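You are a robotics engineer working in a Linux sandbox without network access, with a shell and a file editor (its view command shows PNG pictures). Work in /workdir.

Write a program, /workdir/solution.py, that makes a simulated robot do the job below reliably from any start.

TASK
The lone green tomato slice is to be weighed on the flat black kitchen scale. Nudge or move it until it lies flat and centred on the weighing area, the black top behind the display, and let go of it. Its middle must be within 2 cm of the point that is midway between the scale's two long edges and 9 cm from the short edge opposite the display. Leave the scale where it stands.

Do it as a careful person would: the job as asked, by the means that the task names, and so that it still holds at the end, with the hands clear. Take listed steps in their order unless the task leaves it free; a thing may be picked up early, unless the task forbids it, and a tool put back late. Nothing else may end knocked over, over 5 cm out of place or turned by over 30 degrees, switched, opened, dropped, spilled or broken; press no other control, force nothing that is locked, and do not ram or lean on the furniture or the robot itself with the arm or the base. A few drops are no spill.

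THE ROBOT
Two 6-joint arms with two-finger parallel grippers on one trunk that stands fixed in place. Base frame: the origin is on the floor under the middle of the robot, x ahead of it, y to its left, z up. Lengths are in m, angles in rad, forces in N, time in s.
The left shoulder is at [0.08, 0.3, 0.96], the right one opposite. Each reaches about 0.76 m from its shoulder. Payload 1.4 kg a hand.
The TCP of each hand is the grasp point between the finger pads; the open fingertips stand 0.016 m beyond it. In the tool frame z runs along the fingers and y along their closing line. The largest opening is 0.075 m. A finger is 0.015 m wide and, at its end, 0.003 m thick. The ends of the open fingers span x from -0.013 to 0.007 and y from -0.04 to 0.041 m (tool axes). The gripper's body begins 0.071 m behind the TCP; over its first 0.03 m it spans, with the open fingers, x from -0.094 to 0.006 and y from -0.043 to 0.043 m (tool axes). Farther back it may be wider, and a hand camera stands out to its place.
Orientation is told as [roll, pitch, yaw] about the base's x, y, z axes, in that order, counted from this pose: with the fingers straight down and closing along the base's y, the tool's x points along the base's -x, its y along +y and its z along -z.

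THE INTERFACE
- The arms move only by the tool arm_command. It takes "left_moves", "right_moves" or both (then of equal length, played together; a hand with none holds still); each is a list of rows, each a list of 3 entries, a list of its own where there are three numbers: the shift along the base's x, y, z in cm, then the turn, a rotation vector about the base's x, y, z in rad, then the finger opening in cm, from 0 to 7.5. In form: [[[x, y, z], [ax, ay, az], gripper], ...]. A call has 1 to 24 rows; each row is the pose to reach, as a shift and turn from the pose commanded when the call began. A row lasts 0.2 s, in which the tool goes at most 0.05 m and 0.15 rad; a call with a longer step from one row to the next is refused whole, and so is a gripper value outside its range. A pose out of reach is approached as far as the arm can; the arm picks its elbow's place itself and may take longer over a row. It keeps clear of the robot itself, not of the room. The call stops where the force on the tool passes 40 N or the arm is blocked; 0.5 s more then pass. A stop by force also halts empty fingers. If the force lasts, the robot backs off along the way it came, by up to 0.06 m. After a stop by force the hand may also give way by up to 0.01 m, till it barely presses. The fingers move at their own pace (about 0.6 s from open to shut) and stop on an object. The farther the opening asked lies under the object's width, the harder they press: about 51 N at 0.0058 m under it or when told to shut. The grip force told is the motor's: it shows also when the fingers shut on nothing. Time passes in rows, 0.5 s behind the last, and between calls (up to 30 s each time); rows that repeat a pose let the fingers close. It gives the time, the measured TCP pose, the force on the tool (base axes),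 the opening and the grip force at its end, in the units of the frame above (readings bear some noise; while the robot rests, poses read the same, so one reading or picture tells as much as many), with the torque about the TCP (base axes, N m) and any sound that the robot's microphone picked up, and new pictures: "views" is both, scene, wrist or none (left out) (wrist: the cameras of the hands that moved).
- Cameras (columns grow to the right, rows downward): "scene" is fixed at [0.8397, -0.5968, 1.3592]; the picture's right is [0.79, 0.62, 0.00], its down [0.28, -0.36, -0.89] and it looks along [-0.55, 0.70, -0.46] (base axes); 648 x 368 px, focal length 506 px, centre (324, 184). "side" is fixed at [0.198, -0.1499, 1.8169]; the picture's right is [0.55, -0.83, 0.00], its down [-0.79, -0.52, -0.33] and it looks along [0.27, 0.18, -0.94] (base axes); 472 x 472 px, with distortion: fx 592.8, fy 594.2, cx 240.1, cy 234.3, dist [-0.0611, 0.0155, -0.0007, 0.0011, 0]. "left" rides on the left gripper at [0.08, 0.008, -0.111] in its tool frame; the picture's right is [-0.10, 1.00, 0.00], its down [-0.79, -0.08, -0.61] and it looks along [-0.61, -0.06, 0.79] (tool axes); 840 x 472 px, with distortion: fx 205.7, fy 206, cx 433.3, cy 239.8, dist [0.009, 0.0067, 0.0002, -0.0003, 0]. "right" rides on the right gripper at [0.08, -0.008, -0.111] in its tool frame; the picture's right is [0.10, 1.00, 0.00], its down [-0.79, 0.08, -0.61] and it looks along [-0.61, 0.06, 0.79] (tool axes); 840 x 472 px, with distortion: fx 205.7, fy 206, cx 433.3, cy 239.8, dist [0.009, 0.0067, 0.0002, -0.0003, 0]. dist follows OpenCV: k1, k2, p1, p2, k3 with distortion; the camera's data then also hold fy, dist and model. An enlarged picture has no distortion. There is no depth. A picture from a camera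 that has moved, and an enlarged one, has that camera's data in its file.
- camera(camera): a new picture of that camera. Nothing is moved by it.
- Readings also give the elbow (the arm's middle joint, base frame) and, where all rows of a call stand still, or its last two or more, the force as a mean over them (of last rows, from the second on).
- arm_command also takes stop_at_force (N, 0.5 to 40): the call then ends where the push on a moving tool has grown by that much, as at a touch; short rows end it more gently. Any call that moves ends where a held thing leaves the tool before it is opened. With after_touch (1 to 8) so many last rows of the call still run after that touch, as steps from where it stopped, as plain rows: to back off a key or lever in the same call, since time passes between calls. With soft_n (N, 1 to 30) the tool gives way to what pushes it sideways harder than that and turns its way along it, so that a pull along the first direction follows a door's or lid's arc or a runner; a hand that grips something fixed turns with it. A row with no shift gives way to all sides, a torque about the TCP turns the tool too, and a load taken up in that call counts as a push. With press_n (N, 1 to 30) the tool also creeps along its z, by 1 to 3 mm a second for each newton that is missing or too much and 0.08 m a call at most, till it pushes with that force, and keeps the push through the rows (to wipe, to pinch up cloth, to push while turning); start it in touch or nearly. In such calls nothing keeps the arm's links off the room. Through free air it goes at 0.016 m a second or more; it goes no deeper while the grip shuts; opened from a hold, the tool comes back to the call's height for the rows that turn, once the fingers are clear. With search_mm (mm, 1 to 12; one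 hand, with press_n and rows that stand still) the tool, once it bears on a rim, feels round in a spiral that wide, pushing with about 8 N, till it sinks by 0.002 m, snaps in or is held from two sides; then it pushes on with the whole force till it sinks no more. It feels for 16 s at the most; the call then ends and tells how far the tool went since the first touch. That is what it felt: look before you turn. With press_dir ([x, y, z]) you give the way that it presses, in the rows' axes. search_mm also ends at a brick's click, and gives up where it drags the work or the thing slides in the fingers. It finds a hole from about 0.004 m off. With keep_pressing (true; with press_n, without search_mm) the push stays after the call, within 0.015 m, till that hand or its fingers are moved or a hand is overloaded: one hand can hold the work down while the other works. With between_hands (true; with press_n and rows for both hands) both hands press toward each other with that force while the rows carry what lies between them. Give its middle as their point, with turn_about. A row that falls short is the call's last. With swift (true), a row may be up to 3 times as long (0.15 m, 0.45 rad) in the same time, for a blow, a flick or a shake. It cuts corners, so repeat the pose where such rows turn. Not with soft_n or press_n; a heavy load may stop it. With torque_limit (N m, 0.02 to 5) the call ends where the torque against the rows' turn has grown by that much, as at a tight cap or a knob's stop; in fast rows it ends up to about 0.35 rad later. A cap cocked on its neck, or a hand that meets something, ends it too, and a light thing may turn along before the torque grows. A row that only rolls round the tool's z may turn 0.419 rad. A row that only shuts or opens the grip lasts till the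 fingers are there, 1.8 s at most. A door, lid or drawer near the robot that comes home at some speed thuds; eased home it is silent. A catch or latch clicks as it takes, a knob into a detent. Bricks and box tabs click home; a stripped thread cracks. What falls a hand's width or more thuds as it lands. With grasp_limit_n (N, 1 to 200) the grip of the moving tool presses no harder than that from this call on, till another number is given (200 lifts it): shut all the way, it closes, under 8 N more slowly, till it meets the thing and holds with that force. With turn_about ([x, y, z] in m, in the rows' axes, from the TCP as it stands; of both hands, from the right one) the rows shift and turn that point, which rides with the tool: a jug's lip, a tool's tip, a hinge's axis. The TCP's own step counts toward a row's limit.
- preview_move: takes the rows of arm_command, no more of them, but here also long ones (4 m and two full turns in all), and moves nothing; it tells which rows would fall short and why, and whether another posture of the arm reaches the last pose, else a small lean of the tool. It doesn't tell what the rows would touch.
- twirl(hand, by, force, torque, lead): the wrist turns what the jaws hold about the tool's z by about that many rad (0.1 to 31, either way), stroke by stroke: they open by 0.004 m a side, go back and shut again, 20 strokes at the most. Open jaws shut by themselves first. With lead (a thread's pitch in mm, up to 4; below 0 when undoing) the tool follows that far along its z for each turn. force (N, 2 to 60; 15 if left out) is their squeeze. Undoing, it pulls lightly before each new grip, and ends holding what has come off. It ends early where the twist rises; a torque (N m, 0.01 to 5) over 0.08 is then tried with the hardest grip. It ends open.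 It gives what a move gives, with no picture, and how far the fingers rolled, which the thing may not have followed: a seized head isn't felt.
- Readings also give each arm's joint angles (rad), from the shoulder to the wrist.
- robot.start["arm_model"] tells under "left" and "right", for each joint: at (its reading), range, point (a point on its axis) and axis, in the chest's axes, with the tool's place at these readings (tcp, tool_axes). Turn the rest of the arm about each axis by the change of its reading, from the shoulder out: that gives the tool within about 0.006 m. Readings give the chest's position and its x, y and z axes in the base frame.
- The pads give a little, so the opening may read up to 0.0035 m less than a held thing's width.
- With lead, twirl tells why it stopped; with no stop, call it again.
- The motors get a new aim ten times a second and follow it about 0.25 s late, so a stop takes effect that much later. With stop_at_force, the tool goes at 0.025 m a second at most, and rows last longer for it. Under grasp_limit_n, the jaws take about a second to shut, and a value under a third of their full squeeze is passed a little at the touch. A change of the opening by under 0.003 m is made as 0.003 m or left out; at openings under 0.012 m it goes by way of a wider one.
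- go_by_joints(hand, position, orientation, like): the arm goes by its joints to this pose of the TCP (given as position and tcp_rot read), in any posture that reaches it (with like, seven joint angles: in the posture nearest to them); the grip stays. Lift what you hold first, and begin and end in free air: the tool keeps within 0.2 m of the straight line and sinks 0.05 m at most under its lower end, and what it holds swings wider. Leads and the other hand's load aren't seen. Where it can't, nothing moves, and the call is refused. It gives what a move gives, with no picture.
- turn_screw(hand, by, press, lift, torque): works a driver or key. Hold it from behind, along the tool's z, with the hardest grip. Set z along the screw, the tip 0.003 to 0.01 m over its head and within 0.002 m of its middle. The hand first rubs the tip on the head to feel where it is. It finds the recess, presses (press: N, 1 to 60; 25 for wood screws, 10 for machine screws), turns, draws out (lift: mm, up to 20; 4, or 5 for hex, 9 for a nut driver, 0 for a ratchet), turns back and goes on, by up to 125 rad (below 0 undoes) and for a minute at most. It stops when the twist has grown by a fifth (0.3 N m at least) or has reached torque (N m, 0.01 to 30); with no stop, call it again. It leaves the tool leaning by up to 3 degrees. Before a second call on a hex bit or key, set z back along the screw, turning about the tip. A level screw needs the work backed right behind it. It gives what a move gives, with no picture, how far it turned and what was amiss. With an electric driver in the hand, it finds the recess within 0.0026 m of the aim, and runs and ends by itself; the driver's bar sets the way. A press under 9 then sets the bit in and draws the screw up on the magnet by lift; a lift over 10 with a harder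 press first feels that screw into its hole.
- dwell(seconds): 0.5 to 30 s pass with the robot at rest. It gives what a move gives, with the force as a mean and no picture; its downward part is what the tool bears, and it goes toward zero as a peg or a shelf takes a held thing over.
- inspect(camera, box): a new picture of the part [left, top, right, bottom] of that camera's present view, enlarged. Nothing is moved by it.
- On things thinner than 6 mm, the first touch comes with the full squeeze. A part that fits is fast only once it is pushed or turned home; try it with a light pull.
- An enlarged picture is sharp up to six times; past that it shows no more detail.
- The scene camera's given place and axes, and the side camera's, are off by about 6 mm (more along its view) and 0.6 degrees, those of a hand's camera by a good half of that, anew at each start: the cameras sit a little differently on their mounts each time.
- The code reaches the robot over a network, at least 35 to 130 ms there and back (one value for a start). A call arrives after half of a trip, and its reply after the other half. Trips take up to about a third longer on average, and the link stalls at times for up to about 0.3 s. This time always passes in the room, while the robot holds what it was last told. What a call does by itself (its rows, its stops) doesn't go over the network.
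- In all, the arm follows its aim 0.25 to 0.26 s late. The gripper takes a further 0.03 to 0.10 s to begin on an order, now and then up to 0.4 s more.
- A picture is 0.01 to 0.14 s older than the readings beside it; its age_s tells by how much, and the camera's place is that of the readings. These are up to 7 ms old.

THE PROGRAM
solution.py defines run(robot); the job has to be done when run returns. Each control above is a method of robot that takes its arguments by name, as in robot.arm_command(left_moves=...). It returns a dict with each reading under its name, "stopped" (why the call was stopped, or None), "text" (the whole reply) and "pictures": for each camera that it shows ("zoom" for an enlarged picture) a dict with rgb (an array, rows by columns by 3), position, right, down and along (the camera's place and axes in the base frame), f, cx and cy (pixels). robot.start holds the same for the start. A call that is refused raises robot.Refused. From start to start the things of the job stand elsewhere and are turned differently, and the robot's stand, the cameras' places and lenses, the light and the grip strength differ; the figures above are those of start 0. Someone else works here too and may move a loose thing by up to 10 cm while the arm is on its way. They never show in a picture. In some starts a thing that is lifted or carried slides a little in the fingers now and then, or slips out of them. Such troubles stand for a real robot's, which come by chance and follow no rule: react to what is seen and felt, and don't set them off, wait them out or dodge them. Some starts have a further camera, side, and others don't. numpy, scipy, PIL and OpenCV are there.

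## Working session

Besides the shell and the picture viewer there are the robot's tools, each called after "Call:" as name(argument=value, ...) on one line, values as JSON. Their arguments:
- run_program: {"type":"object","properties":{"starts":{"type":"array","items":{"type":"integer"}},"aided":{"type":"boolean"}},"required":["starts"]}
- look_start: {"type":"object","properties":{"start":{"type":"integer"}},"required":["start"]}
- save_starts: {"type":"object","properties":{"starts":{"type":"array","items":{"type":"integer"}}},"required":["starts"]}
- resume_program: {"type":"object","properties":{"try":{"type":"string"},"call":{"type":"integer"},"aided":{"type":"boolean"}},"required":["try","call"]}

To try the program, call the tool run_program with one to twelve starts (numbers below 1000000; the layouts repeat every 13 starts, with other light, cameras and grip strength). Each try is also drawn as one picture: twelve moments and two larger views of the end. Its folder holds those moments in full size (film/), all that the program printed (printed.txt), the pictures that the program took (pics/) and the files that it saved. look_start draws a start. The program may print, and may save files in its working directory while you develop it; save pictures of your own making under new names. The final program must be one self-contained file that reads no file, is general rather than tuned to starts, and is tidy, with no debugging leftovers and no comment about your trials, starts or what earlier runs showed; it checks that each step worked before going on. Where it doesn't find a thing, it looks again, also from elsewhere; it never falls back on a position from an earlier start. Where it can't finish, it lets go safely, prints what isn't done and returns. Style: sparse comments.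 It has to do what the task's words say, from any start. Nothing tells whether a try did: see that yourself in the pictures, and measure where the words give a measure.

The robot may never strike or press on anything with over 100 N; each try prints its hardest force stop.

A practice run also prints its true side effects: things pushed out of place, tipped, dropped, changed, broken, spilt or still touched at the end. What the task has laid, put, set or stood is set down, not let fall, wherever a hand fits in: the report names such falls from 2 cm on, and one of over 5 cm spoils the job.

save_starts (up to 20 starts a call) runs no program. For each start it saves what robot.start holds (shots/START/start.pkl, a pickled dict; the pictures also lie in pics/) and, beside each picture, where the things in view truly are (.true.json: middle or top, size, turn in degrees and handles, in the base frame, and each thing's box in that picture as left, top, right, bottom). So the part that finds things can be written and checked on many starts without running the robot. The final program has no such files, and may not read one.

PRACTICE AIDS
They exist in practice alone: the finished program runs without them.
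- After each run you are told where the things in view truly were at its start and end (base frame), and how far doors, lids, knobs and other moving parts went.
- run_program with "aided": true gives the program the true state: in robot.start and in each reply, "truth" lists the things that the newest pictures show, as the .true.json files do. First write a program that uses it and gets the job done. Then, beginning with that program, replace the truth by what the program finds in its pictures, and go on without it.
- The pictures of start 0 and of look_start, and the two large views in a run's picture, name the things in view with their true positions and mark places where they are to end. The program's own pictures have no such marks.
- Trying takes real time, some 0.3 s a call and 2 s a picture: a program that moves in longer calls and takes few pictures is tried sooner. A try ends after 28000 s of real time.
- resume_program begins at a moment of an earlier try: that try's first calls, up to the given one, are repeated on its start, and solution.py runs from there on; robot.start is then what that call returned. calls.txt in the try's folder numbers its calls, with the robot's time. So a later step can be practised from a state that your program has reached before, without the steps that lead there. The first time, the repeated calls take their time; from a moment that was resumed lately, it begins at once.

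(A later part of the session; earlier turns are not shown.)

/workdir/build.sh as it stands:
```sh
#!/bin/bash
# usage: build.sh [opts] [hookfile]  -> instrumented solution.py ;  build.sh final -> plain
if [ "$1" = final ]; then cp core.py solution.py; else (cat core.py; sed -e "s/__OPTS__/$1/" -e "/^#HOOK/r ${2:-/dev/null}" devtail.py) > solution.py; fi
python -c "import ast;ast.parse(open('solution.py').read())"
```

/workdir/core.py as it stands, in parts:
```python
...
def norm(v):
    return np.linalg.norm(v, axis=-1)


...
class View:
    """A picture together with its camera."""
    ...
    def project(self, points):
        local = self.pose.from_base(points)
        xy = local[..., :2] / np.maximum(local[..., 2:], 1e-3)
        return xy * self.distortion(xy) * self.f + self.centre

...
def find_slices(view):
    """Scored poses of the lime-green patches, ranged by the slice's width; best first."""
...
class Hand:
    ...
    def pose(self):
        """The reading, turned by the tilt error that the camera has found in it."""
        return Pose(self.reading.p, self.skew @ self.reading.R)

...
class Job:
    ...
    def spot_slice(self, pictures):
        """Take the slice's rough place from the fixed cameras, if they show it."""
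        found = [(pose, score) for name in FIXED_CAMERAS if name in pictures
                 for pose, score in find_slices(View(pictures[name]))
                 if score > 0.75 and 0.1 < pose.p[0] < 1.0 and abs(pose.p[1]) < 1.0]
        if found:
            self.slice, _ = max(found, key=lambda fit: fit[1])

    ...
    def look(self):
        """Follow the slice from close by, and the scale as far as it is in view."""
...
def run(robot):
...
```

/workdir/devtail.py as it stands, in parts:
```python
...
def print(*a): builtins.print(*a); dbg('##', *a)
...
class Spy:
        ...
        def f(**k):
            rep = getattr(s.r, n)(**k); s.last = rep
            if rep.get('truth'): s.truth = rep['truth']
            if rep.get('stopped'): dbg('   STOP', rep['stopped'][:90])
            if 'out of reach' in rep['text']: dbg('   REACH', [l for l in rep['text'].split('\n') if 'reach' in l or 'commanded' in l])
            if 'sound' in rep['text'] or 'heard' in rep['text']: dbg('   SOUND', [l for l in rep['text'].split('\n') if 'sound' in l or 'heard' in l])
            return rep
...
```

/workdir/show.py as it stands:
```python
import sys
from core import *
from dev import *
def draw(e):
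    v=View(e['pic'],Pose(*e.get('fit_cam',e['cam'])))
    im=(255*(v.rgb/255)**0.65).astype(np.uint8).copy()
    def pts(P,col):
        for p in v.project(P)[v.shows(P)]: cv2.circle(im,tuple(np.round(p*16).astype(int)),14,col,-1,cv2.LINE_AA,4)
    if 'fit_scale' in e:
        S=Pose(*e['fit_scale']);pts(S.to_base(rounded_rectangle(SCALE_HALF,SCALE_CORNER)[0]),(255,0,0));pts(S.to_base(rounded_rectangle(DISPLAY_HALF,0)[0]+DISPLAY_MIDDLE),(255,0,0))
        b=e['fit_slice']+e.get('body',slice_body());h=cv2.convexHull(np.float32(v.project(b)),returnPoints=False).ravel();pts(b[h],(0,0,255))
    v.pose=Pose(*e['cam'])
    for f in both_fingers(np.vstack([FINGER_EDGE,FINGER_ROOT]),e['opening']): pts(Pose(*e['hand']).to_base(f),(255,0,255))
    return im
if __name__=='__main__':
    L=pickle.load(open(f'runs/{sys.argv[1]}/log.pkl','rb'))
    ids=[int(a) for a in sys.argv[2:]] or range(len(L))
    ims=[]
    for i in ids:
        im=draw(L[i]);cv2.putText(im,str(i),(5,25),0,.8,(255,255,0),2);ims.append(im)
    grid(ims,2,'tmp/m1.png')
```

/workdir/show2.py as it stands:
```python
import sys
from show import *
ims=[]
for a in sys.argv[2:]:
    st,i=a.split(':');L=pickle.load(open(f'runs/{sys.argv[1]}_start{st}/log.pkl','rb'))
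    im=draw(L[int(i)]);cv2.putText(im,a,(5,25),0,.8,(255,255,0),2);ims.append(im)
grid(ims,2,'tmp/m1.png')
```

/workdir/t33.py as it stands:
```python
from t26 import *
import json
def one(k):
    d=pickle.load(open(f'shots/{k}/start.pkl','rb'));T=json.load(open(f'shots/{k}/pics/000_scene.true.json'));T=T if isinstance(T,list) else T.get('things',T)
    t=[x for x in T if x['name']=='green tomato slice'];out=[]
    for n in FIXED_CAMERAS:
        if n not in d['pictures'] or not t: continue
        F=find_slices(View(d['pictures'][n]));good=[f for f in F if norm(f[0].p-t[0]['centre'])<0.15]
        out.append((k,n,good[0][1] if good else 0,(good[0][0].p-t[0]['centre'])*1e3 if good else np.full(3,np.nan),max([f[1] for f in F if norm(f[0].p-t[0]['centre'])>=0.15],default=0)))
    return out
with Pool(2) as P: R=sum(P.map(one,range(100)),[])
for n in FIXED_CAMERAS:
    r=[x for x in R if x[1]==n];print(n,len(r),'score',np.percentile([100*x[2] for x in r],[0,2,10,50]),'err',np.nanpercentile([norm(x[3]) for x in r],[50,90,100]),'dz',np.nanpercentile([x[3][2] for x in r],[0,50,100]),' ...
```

```bash
cd /workdir && cat >> t33.py <<'E'
for x in R:
    if x[4]>0.4:
        d=pickle.load(open(f'shots/{x[0]}/start.pkl','rb'));v=View(d['pictures'][x[1]])
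        print(x[0],x[1],[(f[0].p*1e3,round(float(f[1]),2),v.project(f[0].p),round(float(np.degrees(np.arccos(f[0].R[2,2]))))) for f in find_slices(v) if f[1]>0.4])
E
python t33.py | tail -n +3
```

```text
0 scene [(array([554.8,  10.3, 916.9]), 1.0, array([419.8, 242.7]), 3), (array([-1569.9,   761.3,   976.5]), 0.71, array([103.7,  10.7]), 2)]
2 scene [(array([ 430.8, -449.4,  933.3]), 1.0, array([210.5, 169.9]), 2), (array([  690.8, -1905.5,  1027.9]), 0.76, array([92.1, 90.2]), 48)]
4 scene [(array([ 554.6, -124.2,  934.5]), 1.0, array([350.3, 298.2]), 3), (array([-463.3, -596.5, 1000.4]), 0.83, array([131.6, 101.3]), 7), (array([-1571.6,  -883.4,   573.8]), 0.8, array([128.2, 138. ]), 9), (array([-625.1,  292.7, 1265.2]), 0.6, array([404. ,   5.1]), 11)]
7 scene [(array([611.2, -79.7, 945.6]), 0.95, array([336.1, 266.8]), 3), (array([-273., -443., 1056.]), 0.74, array([90.7, 78.9]), 6)]
8 scene [(array([595.3, -37.9, 898.6]), 1.0, array([393.5, 245.9]), 6), (array([-1257.3,   626.1,  1014. ]), 0.47, array([117.5, 112.5]), 7), (array([  39.3, 1928. ,  635.3]), 0.41, array([447.6, 168.5]), 32), (array([-1905.3,  1156.1,  1177.9]), 0.4, array([123.7,  74. ]), 61)]
9 scene [(array([621.2, -46.5, 911.6]), 0.97, array([363. , 299.8]), 3), (array([-259.6, -434.9, 1031.8]), 0.68, array([93.1, 99.3]), 5), (array([-1356.6,  -594.1,   652.1]), 0.6, array([ 89.5, 134. ]), 6)]
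10 scene [(array([507.6,  86.3, 915.6]), 1.0, array([412.2, 289. ]), 3), (array([-1542.3,  -765.5,   637.5]), 0.69, array([ 94.2, 175.2]), 9), (array([-563.6, -393.8, 1387.1]), 0.61, array([131.8,   3.8]), 7)]
12 scene [(array([493.7,  10.9, 928.7]), 1.0, array([396.6, 258.9]), 3), (array([-3842.4,  -873.2,  -121. ]), 1.0, array([100.6, 131. ]), 30), (array([-259. , -441.2, 1033.8]), 0.96, array([98. , 95.2]), 5)]
19 scene [(array([-3774.9,  -603.6,  -256.7]), 1.0, array([ 36.6, 152.3]), 49), (array([474.7,  47.6, 910.3]), 0.97, array([419. , 250.9]), 2), (array([-172.2, -457.2, 1045.6]), 0.68, array([ 30.2, 110.5]), 4)]
22 scene [(array([619.8, -51.6, 926.4]), 1.0, array([369.3, 293.8]), 3), (array([-3922.6,  -839. ,   171.7]), 1.0, array([ 77.3, 146.1]), 34), (array([-476.1,  292.5, 1286.2]), 0.83, array([322.2,  16.5]), 32), (array([-263.1, -453.8, 1052. ]), 0.8, array([ 76.4, 111.9]), 6), (array([261. , 749.4, 948. ]), 0.7, array([599.2, 158.1]), 36)]
24 scene [(array([ 469.8, -134.6,  936.7]), 1.0, array([231. , 278.2]), 2), (array([-3737.6, -1283.3,   362.3]), 1.0, array([ 10. , 196.3]), 52), (array([-477.4, -442. , 1363.2]), 0.89, array([54.8, 32.4]), 7), (array([  81.6,  637.7, 1022.7]), 0.58, array([501.5, 161. ]), 23), (array([-395.2, -556.6, 1031.9]), 0.56, array([ 12.9, 156. ]), 5), (array([-1844.4,  -482.1,  1536.2]), 0.53, array([81.4, 29.3]), 31), (array([-361.3, -419.5, 1396.5]), 0.5, array([56.9, 13.9]), 17)]
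27 scene [(array([ 537.8, -109.3,  917.2]), 1.0, array([374.2, 284.4]), 6), (array([-2040.5,   804.5,   909.5]), 0.5, array([164.3,  18.5]), 18)]
30 scene [(array([-3759.4,  -951.6,  -183. ]), 1.0, array([ 55.3, 134.4]), 28), (array([ 558.6, -121.4,  949.9]), 0.97, array([383.8, 287.7]), 2)]
32 scene [(array([478.7,  51.6, 921.9]), 1.0, array([330.2, 264.8]), 2), (array([-777.5, -470.1,  944.4]), 0.65, array([ 10., 129.]), 16), (array([  57.4,  139.7, 1279.5]), 0.47, array([278.3,  20. ]), 14), (array([-2621.8,  -756.4,   359.9]), 0.46, array([  2.2, 168.7]), 21)]
33 scene [(array([621.9, -21.5, 912.9]), 1.0, array([321., 267.]), 2), (array([ 641.1,  361.6, 1007. ]), 0.41, array([290.1, 184.4]), 11)]
34 scene [(array([628.8, -98.4, 927.4]), 0.97, array([418. , 282.9]), 4), (array([-1725.4,   878.4,   957.7]), 0.87, array([124.4,   6. ]), 18)]
36 scene [(array([495.6,  85.2, 920.6]), 1.0, array([413.5, 284. ]), 2), (array([-467.4, -391. , 1359.4]), 0.87, array([135.2,  40.6]), 14), (array([-656.6, -409.2, 1421.5]), 0.72, array([135.5,  27.4]), 11), (array([-1361.2,  -391.3,  1462.8]), 0.63, array([158.4,  39.4]), 27), (array([-1556.6,  -757.2,   722. ]), 0.58, array([ 93.5, 193.5]), 8)]
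37 scene [(array([ 469.3, -123.4,  928.8]), 1.0, array([242.6, 280. ]), 3), (array([-1465.9,  -524.4,  1471.4]), 0.72, array([40.2, 10.7]), 13), (array([-1848.8,  -540.3,  1510.9]), 0.71, array([45. , 10.6]), 18), (array([-449.7, -531.9, 1008.4]), 0.62, array([ 12.2, 149.6]), 10), (array([395.7, 647.8, 961.2]), 0.54, array([595.4, 195.6]), 35), (array([-1252.9,  -181.7,   209.8]), 0.46, array([148.9, 288.4]), 73)]
38 scene [(array([481.2,  15.2, 927.9]), 1.0, array([374.8, 268.2]), 1), (array([-266.1, -427.1, 1045.2]), 0.68, array([ 90. , 132.8]), 6), (array([-1370.3,  -583. ,   733.5]), 0.5, array([ 84.5, 168.3]), 12)]
43 scene [(array([ 567.9, -119.8,  947.5]), 1.0, array([283.8, 292.8]), 2), (array([371.7, 584. , 900.6]), 0.62, array([535.5, 200.4]), 12)]
45 scene [(array([-3722.2,  -977.9,   217.9]), 1.0, array([  9.9, 192.5]), 35), (array([487.1,  46.2, 922.3]), 0.97, array([329.2, 275.5]), 1), (array([-2093.4,  -508.1,  1522.3]), 0.92, array([34.1, 12.4]), 15), (array([-771.9, -513.3,  964. ]), 0.59, array([ 11.4, 151.1]), 4), (array([-1172.5,  -467.7,  1432.4]), 0.56, array([23.9, 13. ]), 8), (array([ 147.6, 1137.7,  888.3]), 0.46, array([617. , 185.3]), 28)]
47 scene [(array([632.4, -93.2, 931.8]), 1.0, array([359.7, 304.4]), 3), (array([-462.9, -459.7, 1002.5]), 0.79, array([144.9,  97.1]), 8), (array([-1421.7,  -614.7,   651.5]), 0.53, array([142.6, 132.7]), 5)]
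49 scene [(array([534.6,  61.7, 924.6]), 1.0, array([430.5, 229.6]), 3), (array([-2804.9,  1461.3,   731. ]), 0.89, array([128.3,  23.2]), 22)]
50 scene [(array([ 475.4, -129.6,  923.4]), 1.0, array([334.9, 275.9]), 4), (array([-2621.8,  -260.6,   894.2]), 1.0, array([217.4,  15.4]), 73), (array([-175.2, -502.9, 1041.7]), 0.71, array([122.8,  93. ]), 5), (array([-1478.9,  -798.5,   505.1]), 0.56, array([118.6, 130.4]), 5)]
55 scene [(array([-3776.9, -1443.8,   280.8]), 1.0, array([ 11.9, 187.3]), 36), (array([ 568.6, -109.9,  937.9]), 0.99, array([302.1, 298.6]), 2), (array([-518.8, -504.6, 1392.6]), 0.78, array([58.3, 14. ]), 8)]
56 scene [(array([ 545.8, -120.7,  926.3]), 1.0, array([410.2, 289.3]), 3), (array([-2308.5,   379.5,   774.3]), 0.71, array([12.3, 77. ]), 3)]
59 scene [(array([611.6, -74.1, 932.7]), 0.99, array([378.1, 289.3]), 3), (array([-4477. ,  -514.9,   -49.9]), 0.94, array([ 52.6, 169.9]), 45), (array([-247.6, -447.4, 1034.1]), 0.6, array([ 49.9, 134.4]), 5), (array([-622.2, 1833.5,  420.9]), 0.43, array([539.7, 195.8]), 50)]
61 scene [(array([614.9, -40.5, 918.4]), 1.0, array([415.6, 306.1]), 3), (array([-4005.8,  -569.8,   315.4]), 1.0, array([ 85. , 183.5]), 56), (array([-1875.3,  -496. ,  1526.8]), 0.78, array([71.2, 22.3]), 14), (array([-2286.5,  -373.6,  1591.3]), 0.73, array([96.2, 20. ]), 51), (array([-1340.3,  -498.1,  1466.4]), 0.7, array([66.2, 22.7]), 11), (array([-586.5, -468.5, 1434.1]), 0.63, array([64.5,  5.1]), 12), (array([-264.4, -438.7, 1045.5]), 0.49, array([ 85.2, 149.4]), 7)]
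63 scene [(array([ 485.5, -142. ,  943.7]), 1.0, array([296.4, 282.9]), 3), (array([-419.4,  215. , 1284.5]), 0.82, array([255. ,  13.8]), 29)]
71 scene [(array([490.7,  49.9, 916.6]), 1.0, array([425.3, 256.3]), 2), (array([-4436.2,    50.6,   682. ]), 1.0, array([114.7,  12.2]), 20), (array([-3909.7,  -647.2,  -335.1]), 0.89, array([ 60.2, 140.9]), 38)]
72 scene [(array([612.1, -68.3, 933.1]), 0.99, array([346. , 274.3]), 3), (array([-258.3, -423.1, 1046. ]), 0.67, array([101.4,  85.6]), 6), (array([-1343.7,  -568.7,   674.2]), 0.57, array([ 97.5, 120.4]), 11)]
74 scene [(array([633.3, -49.6, 925. ]), 0.99, array([373.7, 294.3]), 4), (array([-364.3, -453.4, 1022. ]), 0.54, array([76.8, 93.3]), 5), (array([-1303.1,  -571.5,   670. ]), 0.47, array([ 76. , 130.3]), 8)]
81 scene [(array([ 574.4, -111.8,  931.2]), 0.96, array([345.7, 302.2]), 3), (array([-294.5, -614.3, 1020.1]), 0.87, array([ 87.8, 104. ]), 10), (array([-1694. , -1032.4,   493.8]), 0.49, array([ 83.4, 143.1]), 10)]
84 scene [(array([482.3,  46. , 908.1]), 1.0, array([419.6, 273.3]), 2), (array([-181.5, -434.4, 1032. ]), 0.5, array([107.1, 111.6]), 5)]
85 scene [(array([617.5, -73.7, 942.9]), 0.97, array([395.4, 282. ]), 3), (array([-344.8, -438.5, 1039.6]), 0.86, array([ 30.2, 123. ]), 9), (array([-3892.3,  -336.8,    68.9]), 0.85, array([ 35.1, 163. ]), 32)]
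88 scene [(array([505.5,  84.7, 925.9]), 1.0, array([413.9, 281.8]), 3), (array([-2102.4,  -582.8,  1530.7]), 0.76, array([127.7,  17.6]), 16), (array([-2502.5,  -504.8,  1586. ]), 0.62, array([147.6,  15.2]), 37), (array([-1095.4,  -498.7,  1431.4]), 0.59, array([119.2,  18.7]), 8), (array([-1471.6,  -764.8,   696.9]), 0.54, array([ 85.5, 182.5]), 18)]
89 scene [(array([ 462.6, -121.6,  930. ]), 1.0, array([240.4, 272.8]), 2), (array([-3681.5, -1227.2,   132.3]), 0.96, array([ 14.9, 170.6]), 30)]
92 scene [(array([ 551.9, -103.4,  908.8]), 1.0, array([391.6, 294. ]), 5), (array([-1499.3,   612.5,   943.2]), 0.54, array([152.9,  48.3]), 4)]
95 scene [(array([-3783.3,  -795.3,   -62.6]), 1.0, array([ 29.8, 173.4]), 38), (array([ 561.2, -123. ,  944.6]), 0.96, array([394.5, 300.4]), 2), (array([-209. , -547.3, 1048.8]), 0.66, array([ 26.1, 133.6]), 5)]
97 scene [(array([480.3,  62.1, 929.3]), 1.0, array([332.6, 272.9]), 1), (array([-1915.2,  -450.4,  1517.7]), 0.66, array([98.9, 25. ]), 19), (array([-1240.6,  -405.7,  1446.8]), 0.63, array([94.5, 25.4]), 9), (array([-486.5, -329.5, 1416.4]), 0.61, array([93.7,  8.6]), 11), (array([-1464.9,  -328.7,  1486.8]), 0.61, array([117.5,  22.2]), 23)]
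98 scene [(array([624.2, -91.3, 938.2]), 1.0, array([330.8, 277.9]), 4), (array([-192.6, -440. , 1058.7]), 0.73, array([92.9, 81.9]), 4), (array([-1472.9,  -639. ,   631.7]), 0.48, array([ 88.9, 116.7]), 6)]
```

```bash
cd /workdir && python - <<'E'
s=open('core.py').read()
old="                 if score > 0.75 and 0.1 < pose.p[0] < 1.0 and abs(pose.p[1]) < 1.0]"
new="                 if score > 0.8 and pose.R[2, 2] > 0.9 and pose.p[0] > 0.1 and norm(pose.p[:2]) < 1]"
assert old in s
open('core.py','w').write(s.replace(old,new))
E
./build.sh "$(cat cases.txt)" hook2.py
```

```text
(no output)
```

Call:
run_program(starts=[0,3,4,6,7,9,10,12], aided=true)

```text
start 0: the program ran to its end; ended at 86 s after 53 calls; force stops 0; side effects: none; picture: runs/022_start0/film.png
truly, at the start (base frame, m): green tomato slice middle [0.566, -0.001, 0.933], turned 173.0 degrees; kitchen scale pan top [0.579, -0.03, 0.928], turned -45.0 degrees; kitchen scale tare button middle [0.544, -0.143, 0.929], slid to -0.0 (shut 0.0, open 0.002); sunflower oil bottle middle [0.636, 0.255, 1.046], turned -45.0 degrees; kitchen scale middle [0.566, -0.043, 0.919], turned -45.0 degrees; lid middle [0.636, 0.255, 1.177], turned -45.0 degrees; measuring jug middle [0.779, -0.256, 0.982], turned -15.0 degrees; cupboard door middle [0.489, -0.165, 0.515], turned to 0.0 degrees (shut 0.0, open 94.0); buttermilk carton middle [0.771, 0.106, 1.026], turned -35.0 degrees
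truly, at the end (base frame, m): green tomato slice middle [0.579, -0.03, 0.933], turned 176.0 degrees; kitchen scale pan top [0.579, -0.03, 0.928], turned -45.0 degrees; kitchen scale tare button middle [0.544, -0.143, 0.929], slid to -0.0 (shut 0.0, open 0.002); kitchen scale middle [0.566, -0.043, 0.919], turned -45.0 degrees; sunflower oil bottle middle [0.636, 0.255, 1.046], turned -45.0 degrees; lid middle [0.636, 0.255, 1.177], turned -45.0 degrees; measuring jug middle [0.779, -0.256, 0.982], turned -15.0 degrees; lid middle [0.771, 0.106, 1.141], turned -35.0 degrees; buttermilk carton middle [0.771, 0.106, 1.026], turned -35.0 degrees
truly, parts that move: kitchen scale tare button slides from 0 (shut) to 2 (open) mm: -0 at the start, -0 to -0 on the way, -0 at the end; cupboard door turns from 0 (shut) to 94 (open) degrees: 0 at the start, 0 to 0 on the way, 0 at the end
Done: the slice lies 0.1 cm from the middle of the weighing area.

start 3: the program ran to its end; ended at 79 s after 50 calls; force stops 0; side effects: none; picture: runs/022_start3/film.png
truly, at the start (base frame, m): green tomato slice middle [0.565, -0.105, 0.933], turned 87.0 degrees; kitchen scale pan top [0.545, -0.067, 0.928], turned -45.0 degrees; kitchen scale tare button middle [0.511, -0.18, 0.929], slid to -0.0 (shut 0.0, open 0.002); kitchen scale middle [0.532, -0.08, 0.919], turned -45.0 degrees; sunflower oil bottle middle [0.707, 0.113, 1.046], turned -45.0 degrees; measuring jug middle [0.745, -0.292, 0.982], turned -15.0 degrees; cupboard door middle [0.559, -0.306, 0.515], turned to 0.0 degrees (shut 0.0, open 94.0)
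truly, at the end (base frame, m): green tomato slice middle [0.544, -0.065, 0.933], turned 92.0 degrees; kitchen scale pan top [0.545, -0.067, 0.928], turned -45.0 degrees; kitchen scale tare button middle [0.511, -0.18, 0.929], slid to -0.0 (shut 0.0, open 0.002); kitchen scale middle [0.532, -0.08, 0.919], turned -45.0 degrees; sunflower oil bottle middle [0.707, 0.113, 1.046], turned -45.0 degrees; measuring jug middle [0.745, -0.292, 0.982], turned -15.0 degrees; lid middle [0.707, 0.113, 1.177], turned -45.0 degrees
truly, parts that move: kitchen scale tare button slides from 0 (shut) to 2 (open) mm: -0 at the start, -0 to -0 on the way, -0 at the end; cupboard door turns from 0 (shut) to 94 (open) degrees: 0 at the start, 0 to 0 on the way, 0 at the end
Done: the slice lies 0.2 cm from the middle of the weighing area.

start 4: the program ran to its end; ended at 78 s after 49 calls; force stops 0; side effects: none; picture: runs/022_start4/film.png
truly, at the start (base frame, m): green tomato slice middle [0.556, -0.116, 0.933], turned -73.0 degrees; kitchen scale pan top [0.5, -0.108, 0.928], turned -45.0 degrees; kitchen scale tare button middle [0.465, -0.221, 0.929], slid to -0.0 (shut 0.0, open 0.002); kitchen scale middle [0.487, -0.121, 0.919], turned -45.0 degrees; sunflower oil bottle middle [0.672, 0.148, 1.046], turned -45.0 degrees; measuring jug middle [0.699, -0.333, 0.982], turned -15.0 degrees; lid middle [0.672, 0.148, 1.177], turned -45.0 degrees; cupboard door middle [0.524, -0.271, 0.515], turned to 0.0 degrees (shut 0.0, open 94.0)
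truly, at the end (base frame, m): green tomato slice middle [0.5, -0.106, 0.933], turned -67.0 degrees; kitchen scale pan top [0.5, -0.108, 0.928], turned -45.0 degrees; kitchen scale tare button middle [0.465, -0.221, 0.929], slid to -0.0 (shut 0.0, open 0.002); kitchen scale middle [0.487, -0.121, 0.919], turned -45.0 degrees; sunflower oil bottle middle [0.672, 0.148, 1.046], turned -45.0 degrees; measuring jug middle [0.699, -0.333, 0.982], turned -15.0 degrees; lid middle [0.672, 0.148, 1.177], turned -45.0 degrees
truly, parts that move: kitchen scale tare button slides from 0 (shut) to 2 (open) mm: -0 at the start, -0 to -0 on the way, -0 at the end; cupboard door turns from 0 (shut) to 94 (open) degrees: 0 at the start, 0 to 0 on the way, 0 at the end
Done: the slice lies 0.0 cm from the middle of the weighing area.

start 6: the program ran to its end; ended at 136 s after 73 calls; force stops 0; side effects: none; picture: runs/022_start6/film.png
truly, at the start (base frame, m): green tomato slice middle [0.5, 0.035, 0.933], turned 169.0 degrees; kitchen scale pan top [0.51, -0.028, 0.928], turned -45.0 degrees; kitchen scale tare button middle [0.475, -0.14, 0.929], slid to -0.0 (shut 0.0, open 0.002); kitchen scale middle [0.497, -0.04, 0.919], turned -45.0 degrees; measuring jug middle [0.709, -0.252, 0.982], turned -15.0 degrees; sunflower oil bottle middle [0.707, 0.255, 1.046], turned -45.0 degrees; cupboard door middle [0.559, -0.165, 0.515], turned to 0.0 degrees (shut 0.0, open 94.0); lid middle [0.707, 0.255, 1.177], turned -45.0 degrees
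truly, at the end (base frame, m): green tomato slice middle [0.587, 0.065, 0.915], turned 177.0 degrees; kitchen scale pan top [0.509, -0.028, 0.928], turned -45.0 degrees; kitchen scale middle [0.497, -0.041, 0.919], turned -45.0 degrees; kitchen scale tare button middle [0.475, -0.14, 0.929], slid to -0.0 (shut 0.0, open 0.002); sunflower oil bottle middle [0.707, 0.255, 1.046], turned -45.0 degrees; measuring jug middle [0.709, -0.252, 0.982], turned -15.0 degrees; lid middle [0.707, 0.255, 1.177], turned -45.0 degrees; lid middle [0.841, 0.106, 1.141], turned -35.0 degrees; buttermilk carton middle [0.841, 0.106, 1.026], turned -35.0 degrees
truly, parts that move: kitchen scale tare button slides from 0 (shut) to 2 (open) mm: -0 at the start, -0 to -0 on the way, -0 at the end; cupboard door turns from 0 (shut) to 94 (open) degrees: 0 at the start, 0 to 0 on the way, 0 at the end
Trying again: no clear way to take the slice is within reach.
Trying again: the slice is no longer where it was.
Trying again: the slice is no longer where it was.
Trying again: the slice is no longer where it was.
Trying again: the slice is no longer where it was.
Trying again: the slice is no longer where it was.
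Not done: the slice wasn't seen lying centred on the weighing area.

start 7: the program ran to its end; ended at 78 s after 51 calls; force stops 0; side effects: none; picture: runs/022_start7/film.png
truly, at the start (base frame, m): green tomato slice middle [0.609, -0.073, 0.933], turned -65.0 degrees; kitchen scale pan top [0.643, -0.095, 0.928], turned -45.0 degrees; kitchen scale tare button middle [0.609, -0.207, 0.929], slid to -0.0 (shut 0.0, open 0.002); sunflower oil bottle middle [0.636, 0.255, 1.046], turned -45.0 degrees; kitchen scale middle [0.631, -0.107, 0.919], turned -45.0 degrees; lid middle [0.636, 0.255, 1.177], turned -45.0 degrees; cupboard door middle [0.489, -0.165, 0.515], turned to 0.0 degrees (shut 0.0, open 94.0); buttermilk carton middle [0.771, 0.106, 1.026], turned -35.0 degrees
truly, at the end (base frame, m): green tomato slice middle [0.647, -0.092, 0.933], turned -66.0 degrees; kitchen scale pan top [0.643, -0.095, 0.928], turned -45.0 degrees; kitchen scale tare button middle [0.609, -0.207, 0.929], slid to -0.0 (shut 0.0, open 0.002); kitchen scale middle [0.631, -0.107, 0.919], turned -45.0 degrees; sunflower oil bottle middle [0.636, 0.255, 1.046], turned -45.0 degrees; lid middle [0.636, 0.255, 1.177], turned -45.0 degrees; lid middle [0.771, 0.106, 1.141], turned -35.0 degrees; buttermilk carton middle [0.771, 0.106, 1.026], turned -35.0 degrees; measuring jug middle [0.843, -0.319, 0.982], turned -15.0 degrees
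truly, parts that move: kitchen scale tare button slides from 0 (shut) to 2 (open) mm: -0 at the start, -0 to -0 on the way, -0 at the end; cupboard door turns from 0 (shut) to 94 (open) degrees: 0 at the start, 0 to 0 on the way, 0 at the end
Done: the slice lies 0.3 cm from the middle of the weighing area.

start 9: the program ran to its end; ended at 74 s after 46 calls; force stops 0; side effects: none; picture: runs/022_start9/film.png
truly, at the start (base frame, m): green tomato slice middle [0.646, -0.061, 0.933], turned -159.0 degrees; kitchen scale pan top [0.623, -0.074, 0.928], turned -45.0 degrees; kitchen scale tare button middle [0.588, -0.187, 0.929], slid to -0.0 (shut 0.0, open 0.002); sunflower oil bottle middle [0.636, 0.255, 1.046], turned -45.0 degrees; kitchen scale middle [0.61, -0.087, 0.919], turned -45.0 degrees; lid middle [0.636, 0.255, 1.177], turned -45.0 degrees; cupboard door middle [0.489, -0.165, 0.515], turned to 0.0 degrees (shut 0.0, open 94.0); measuring jug middle [0.822, -0.299, 0.982], turned -15.0 degrees; buttermilk carton middle [0.771, 0.106, 1.026], turned -35.0 degrees
truly, at the end (base frame, m): green tomato slice middle [0.625, -0.073, 0.933], turned -155.0 degrees; kitchen scale pan top [0.623, -0.074, 0.928], turned -45.0 degrees; kitchen scale tare button middle [0.588, -0.187, 0.929], slid to -0.0 (shut 0.0, open 0.002); kitchen scale middle [0.61, -0.087, 0.919], turned -45.0 degrees; sunflower oil bottle middle [0.636, 0.255, 1.046], turned -45.0 degrees; lid middle [0.636, 0.255, 1.177], turned -45.0 degrees; measuring jug middle [0.822, -0.299, 0.982], turned -15.0 degrees; lid middle [0.771, 0.106, 1.141], turned -35.0 degrees; buttermilk carton middle [0.771, 0.106, 1.026], turned -35.0 degrees
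truly, parts that move: kitchen scale tare button slides from 0 (shut) to 2 (open) mm: -0 at the start, -0 to -0 on the way, -0 at the end; cupboard door turns from 0 (shut) to 94 (open) degrees: 0 at the start, 0 to 0 on the way, 0 at the end
Done: the slice lies 0.2 cm from the middle of the weighing area.

start 10: the program ran to its end; ended at 169 s after 99 calls; force stops 0; side effects: none; picture: runs/022_start10/film.png
truly, at the start (base frame, m): green tomato slice middle [0.531, 0.069, 0.933], turned -146.0 degrees; kitchen scale pan top [0.52, 0.029, 0.928], turned -45.0 degrees; kitchen scale tare button middle [0.485, -0.083, 0.929], slid to -0.0 (shut 0.0, open 0.002); kitchen scale middle [0.507, 0.016, 0.919], turned -45.0 degrees; sunflower oil bottle middle [0.672, 0.219, 1.046], turned -45.0 degrees; measuring jug middle [0.719, -0.195, 0.982], turned -15.0 degrees; cupboard door middle [0.524, -0.2, 0.515], turned to 0.0 degrees (shut 0.0, open 94.0); lid middle [0.672, 0.219, 1.177], turned -45.0 degrees
truly, at the end (base frame, m): green tomato slice middle [0.599, 0.118, 0.915], turned -139.0 degrees; kitchen scale pan top [0.52, 0.029, 0.928], turned -45.0 degrees; kitchen scale tare button middle [0.485, -0.083, 0.929], slid to -0.0 (shut 0.0, open 0.002); kitchen scale middle [0.507, 0.016, 0.919], turned -45.0 degrees; sunflower oil bottle middle [0.687, 0.226, 1.046], turned -33.0 degrees; lid middle [0.687, 0.226, 1.177], turned -33.0 degrees; measuring jug middle [0.719, -0.195, 0.982], turned -15.0 degrees; lid middle [0.806, 0.071, 1.141], turned -35.0 degrees; buttermilk carton middle [0.806, 0.071, 1.026], turned -35.0 degrees; cupboard door middle [0.524, -0.2, 0.515], turned to 0.0 degrees (shut 0.0, open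 94.0)
truly, parts that move: kitchen scale tare button slides from 0 (shut) to 2 (open) mm: -0 at the start, -0 to -0 on the way, -0 at the end; cupboard door turns from 0 (shut) to 94 (open) degrees: 0 at the start, 0 to 0 on the way, 0 at the end
Trying again: the hand doesn't settle where it should.
Trying again: the slice is no longer where it was.
Trying again: the slice is no longer where it was.
Trying again: the slice is no longer where it was.
Trying again: the slice is no longer where it was.
Trying again: the slice is no longer where it was.
Not done: the slice wasn't seen lying centred on the weighing area.

start 12: the program ran to its end; ended at 81 s after 48 calls; force stops 0; side effects: none; picture: runs/022_start12/film.png
truly, at the start (base frame, m): green tomato slice middle [0.492, 0.005, 0.933], turned 156.0 degrees; kitchen scale pan top [0.554, -0.005, 0.928], turned -45.0 degrees; kitchen scale tare button middle [0.519, -0.117, 0.929], slid to -0.0 (shut 0.0, open 0.002); sunflower oil bottle middle [0.636, 0.255, 1.046], turned -45.0 degrees; kitchen scale middle [0.541, -0.018, 0.919], turned -45.0 degrees; measuring jug middle [0.753, -0.229, 0.982], turned -15.0 degrees; lid middle [0.636, 0.255, 1.177], turned -45.0 degrees; cupboard door middle [0.489, -0.165, 0.515], turned to 0.0 degrees (shut 0.0, open 94.0); buttermilk carton middle [0.771, 0.106, 1.026], turned -35.0 degrees
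truly, at the end (base frame, m): green tomato slice middle [0.558, -0.007, 0.933], turned 173.0 degrees; kitchen scale pan top [0.554, -0.005, 0.928], turned -45.0 degrees; kitchen scale tare button middle [0.519, -0.117, 0.929], slid to -0.0 (shut 0.0, open 0.002); kitchen scale middle [0.541, -0.018, 0.919], turned -45.0 degrees; sunflower oil bottle middle [0.636, 0.255, 1.046], turned -45.0 degrees; lid middle [0.636, 0.255, 1.177], turned -45.0 degrees; measuring jug middle [0.753, -0.229, 0.982], turned -15.0 degrees; lid middle [0.771, 0.106, 1.141], turned -35.0 degrees; buttermilk carton middle [0.771, 0.106, 1.026], turned -35.0 degrees; cupboard door middle [0.489, -0.165, 0.515], turned to 0.0 degrees (shut 0.0, open 94.0)
truly, parts that move: kitchen scale tare button slides from 0 (shut) to 2 (open) mm: -0 at the start, -0 to -0 on the way, -0 at the end; cupboard door turns from 0 (shut) to 94 (open) degrees: 0 at the start, 0 to 0 on the way, 0 at the end
Done: the slice lies 0.4 cm from the middle of the weighing area.
```

```bash
cd /workdir && for s in 6 10; do echo "== $s"; sed -n '/PREPARED/,$p' runs/022_start$s/debug.txt | grep -vE '^  move' | cut -c1-170 | sed -n '2,13p'; done; python - <<'E'
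import pickle,re,subprocess
ids=[]
for s in (6,10):
    L=open(f'runs/022_start{s}/debug.txt').read().split('\n')
    k=[i for i,l in enumerate(L) if 'no longer' in l][0];ids.append(f"{s}:"+re.match(r' look(\d+)',L[k-1]).group(1))
    if s==10:
        k=[i for i,l in enumerate(L) if 'settle' in l][0];ids.append(f"{s}:"+re.match(r' look(\d+)',L[k-1]).group(1))
        P=pickle.load(open(f'runs/022_start{s}/log.pkl','rb'))
        print([(i,[t['centre'][:2] for t in e['truth'] if 'bottle' in t['name']]) for i,e in enumerate(P) if e['truth'] and i<24 and any('bottle' in t['name'] for t in e['truth'])][4:])
subprocess.run(['python','show2.py','022']+ids)
E
python -c "
import cv2;i=cv2.imread('/workdir/tmp/m1.png');cv2.imwrite('/workdir/tmp/m1.png',cv2.resize(i,None,fx=.7,fy=.7,interpolation=cv2.INTER_AREA))"
```

```text
== 6
 far7 l g-s [-182.     5.   156.8] roll 0.1 pitch 34.1 sl [142.8  11.9 -12.5] T0 TRUE [138.6  11.3 -13. ] g-T [-181.     9.2  157.3] tilt 0 [0.33, 0.7] 45/106
## Trying again: no clear way to take the slice is within reach.
 far9 r g-s [-197.3    2.7  162.3] roll -2.2 pitch 35.4 sl [152.7  11.4 -12.5] T0 TRUE [138.6  11.3 -13. ] g-T [-183.3    4.5  162.8] tilt 0 [0.47, 0.58] 15/81
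 look10 r g-s [-33.2 -12.   59.4] roll -0.9 pitch 48.6 sl [153.5  11.8 -10.7] T15 TRUE [138.6  11.3 -13. ] g-T [-18.5  -9.4  61.8] tilt 0 [0.5] 38/38
 look11 r g-s [-15.9  -3.4  21.2] roll 0.0 pitch 48.1 sl [154.3  12.1  -8. ] T17 TRUE [138.6  11.3 -13. ] g-T [-0.4 -0.4 26.2] tilt 0 [0.53] 29/29
 look12 r g-s [-14.8   0.1  21.7] roll 0.3 pitch 47.9 sl [154.3  11.8  -8.1] T15 TRUE [138.6  11.3 -13. ] g-T [ 0.6  2.7 26.6] tilt 0 [0.53] 30/30
 look13 r g-s [-0.4  0.3  2.9] roll 0.0 pitch 48.6 sl [154.3  11.8  -8.1] T15 TRUE [138.6  11.3 -13. ] g-T [15.1  3.   7.8] tilt 0 [0.04] 22/22
## Trying again: the slice is no longer where it was.
 far14 r g-s [-197.5   18.9  171.8] roll 0.4 pitch 36.5 sl [152.1  11.1 -12.5] T0 TRUE [138.6  11.3 -13. ] g-T [-184.1   20.2  172.3] tilt 0 [0.47, 0.58] 15/80
 look15 r g-s [-36.2 -16.1  52.4] roll -0.7 pitch 47.4 sl [153.2  11.8 -10.1] T15 TRUE [138.6  11.3 -13. ] g-T [-21.8 -13.6  55.3] tilt 0 [0.53] 39/39
 look16 r g-s [-12.9  -4.9  24.2] roll -0.2 pitch 48.3 sl [153.2  11.8 -10.1] T15 TRUE [138.6  11.3 -13. ] g-T [ 1.4 -2.3 27.1] tilt 0 [0.31] 29/29
## Trying again: the slice is no longer where it was.
== 10
 far7 l g-s [-197.9  -10.4  154.2] roll 0.1 pitch 35.2 sl [139.2  16.6  -3. ] T17 TRUE [137.9  16.3  -3. ] g-T [-197.6   -9.1  154.2] tilt 17 [0.89, 0.29] 41/106
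 look8 l g-s [-32.2 -17.   58.5] roll -14.0 pitch 32.9 sl [139.   17.5  -4.3] T15 TRUE [137.9  16.3  -3. ] g-T [-32.7 -15.2  57.3] tilt 17 [1.0] 49/52
 look9 l g-s [-12.5 -13.   28.1] roll -15.3 pitch 34.2 sl [139.1  17.6  -4.4] T15 TRUE [137.9  16.3  -3. ] g-T [-13.1 -11.   26.7] tilt 17 [1.0] 40/42
 look10 l g-s [-13.3 -11.5  26.4] roll -15.2 pitch 33.8 sl [139.1  17.6  -4.4] T15 TRUE [137.9  16.3  -3. ] g-T [-13.9  -9.5  25. ] tilt 17 [1.0] 41/44
 look11 l g-s [-15.6  -7.6  22.7] roll -14.8 pitch 33.0 sl [139.   17.5  -4.3] T15 TRUE [137.9  16.3  -3. ] g-T [-16.2  -5.8  21.4] tilt 17 [0.99] 38/40
 look12 l g-s [-3.  -2.5  3.4] roll -14.9 pitch 33.2 sl [140.3  17.9  -4.3] T15 TRUE [139.3  16.3  -3. ] g-T [-3.9 -0.6  2.1] tilt 17 [0.95] 28/28
 look13 l g-s [-3.1 -2.6  3.5] roll -14.9 pitch 33.4 sl [140.7  18.1  -4.5] T15 TRUE [139.3  16.3  -3. ] g-T [-4.  -0.3  2. ] tilt 17 [0.96] 28/28
 look14 l g-s [-2.8 -2.1  3.3] roll -14.7 pitch 33.4 sl [140.6  17.9  -4.2] T15 TRUE [139.3  16.3  -3. ] g-T [-3.6  0.1  2.1] tilt 17 [0.96] 29/29
 look15 l g-s [-2.8 -2.   3.3] roll -14.8 pitch 33.5 sl [140.6  18.   -4.3] T15 TRUE [139.3  16.3  -3. ] g-T [-3.7  0.2  2. ] tilt 17 [0.96] 29/29
 look16 l g-s [-2.9 -2.   3.4] roll -14.7 pitch 33.4 sl [140.6  17.9  -4.2] T15 TRUE [139.3  16.3  -3. ] g-T [-3.8  0.1  2.1] tilt 17 [0.97] 29/29
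 look17 l g-s [-2.8 -2.   3.4] roll -14.8 pitch 33.4 sl [140.6  18.   -4.3] T15 TRUE [139.3  16.3  -3. ] g-T [-3.8  0.2  2. ] tilt 17 [0.97] 29/29
## Trying again: the hand doesn't settle where it should.
[(4, [[0.672, 0.219]]), (5, [[0.672, 0.219]]), (6, [[0.672, 0.219]]), (7, [[0.672, 0.219]]), (8, [[0.672, 0.219]]), (9, [[0.679, 0.222]]), (10, [[0.679, 0.223]]), (11, [[0.68, 0.225]]), (12, [[0.686, 0.226]]), (13, [[0.686, 0.226]]), (14, [[0.686, 0.226]]), (15, [[0.686, 0.226]]), (16, [[0.686, 0.226]]), (17, [[0.686, 0.226]]), (18, [[0.686, 0.226]]), (19, [[0.686, 0.226]]), (20, [[0.686, 0.226]]), (21, [[0.687, 0.226]]), (22, [[0.687, 0.226]]), (23, [[0.687, 0.226]])]
```

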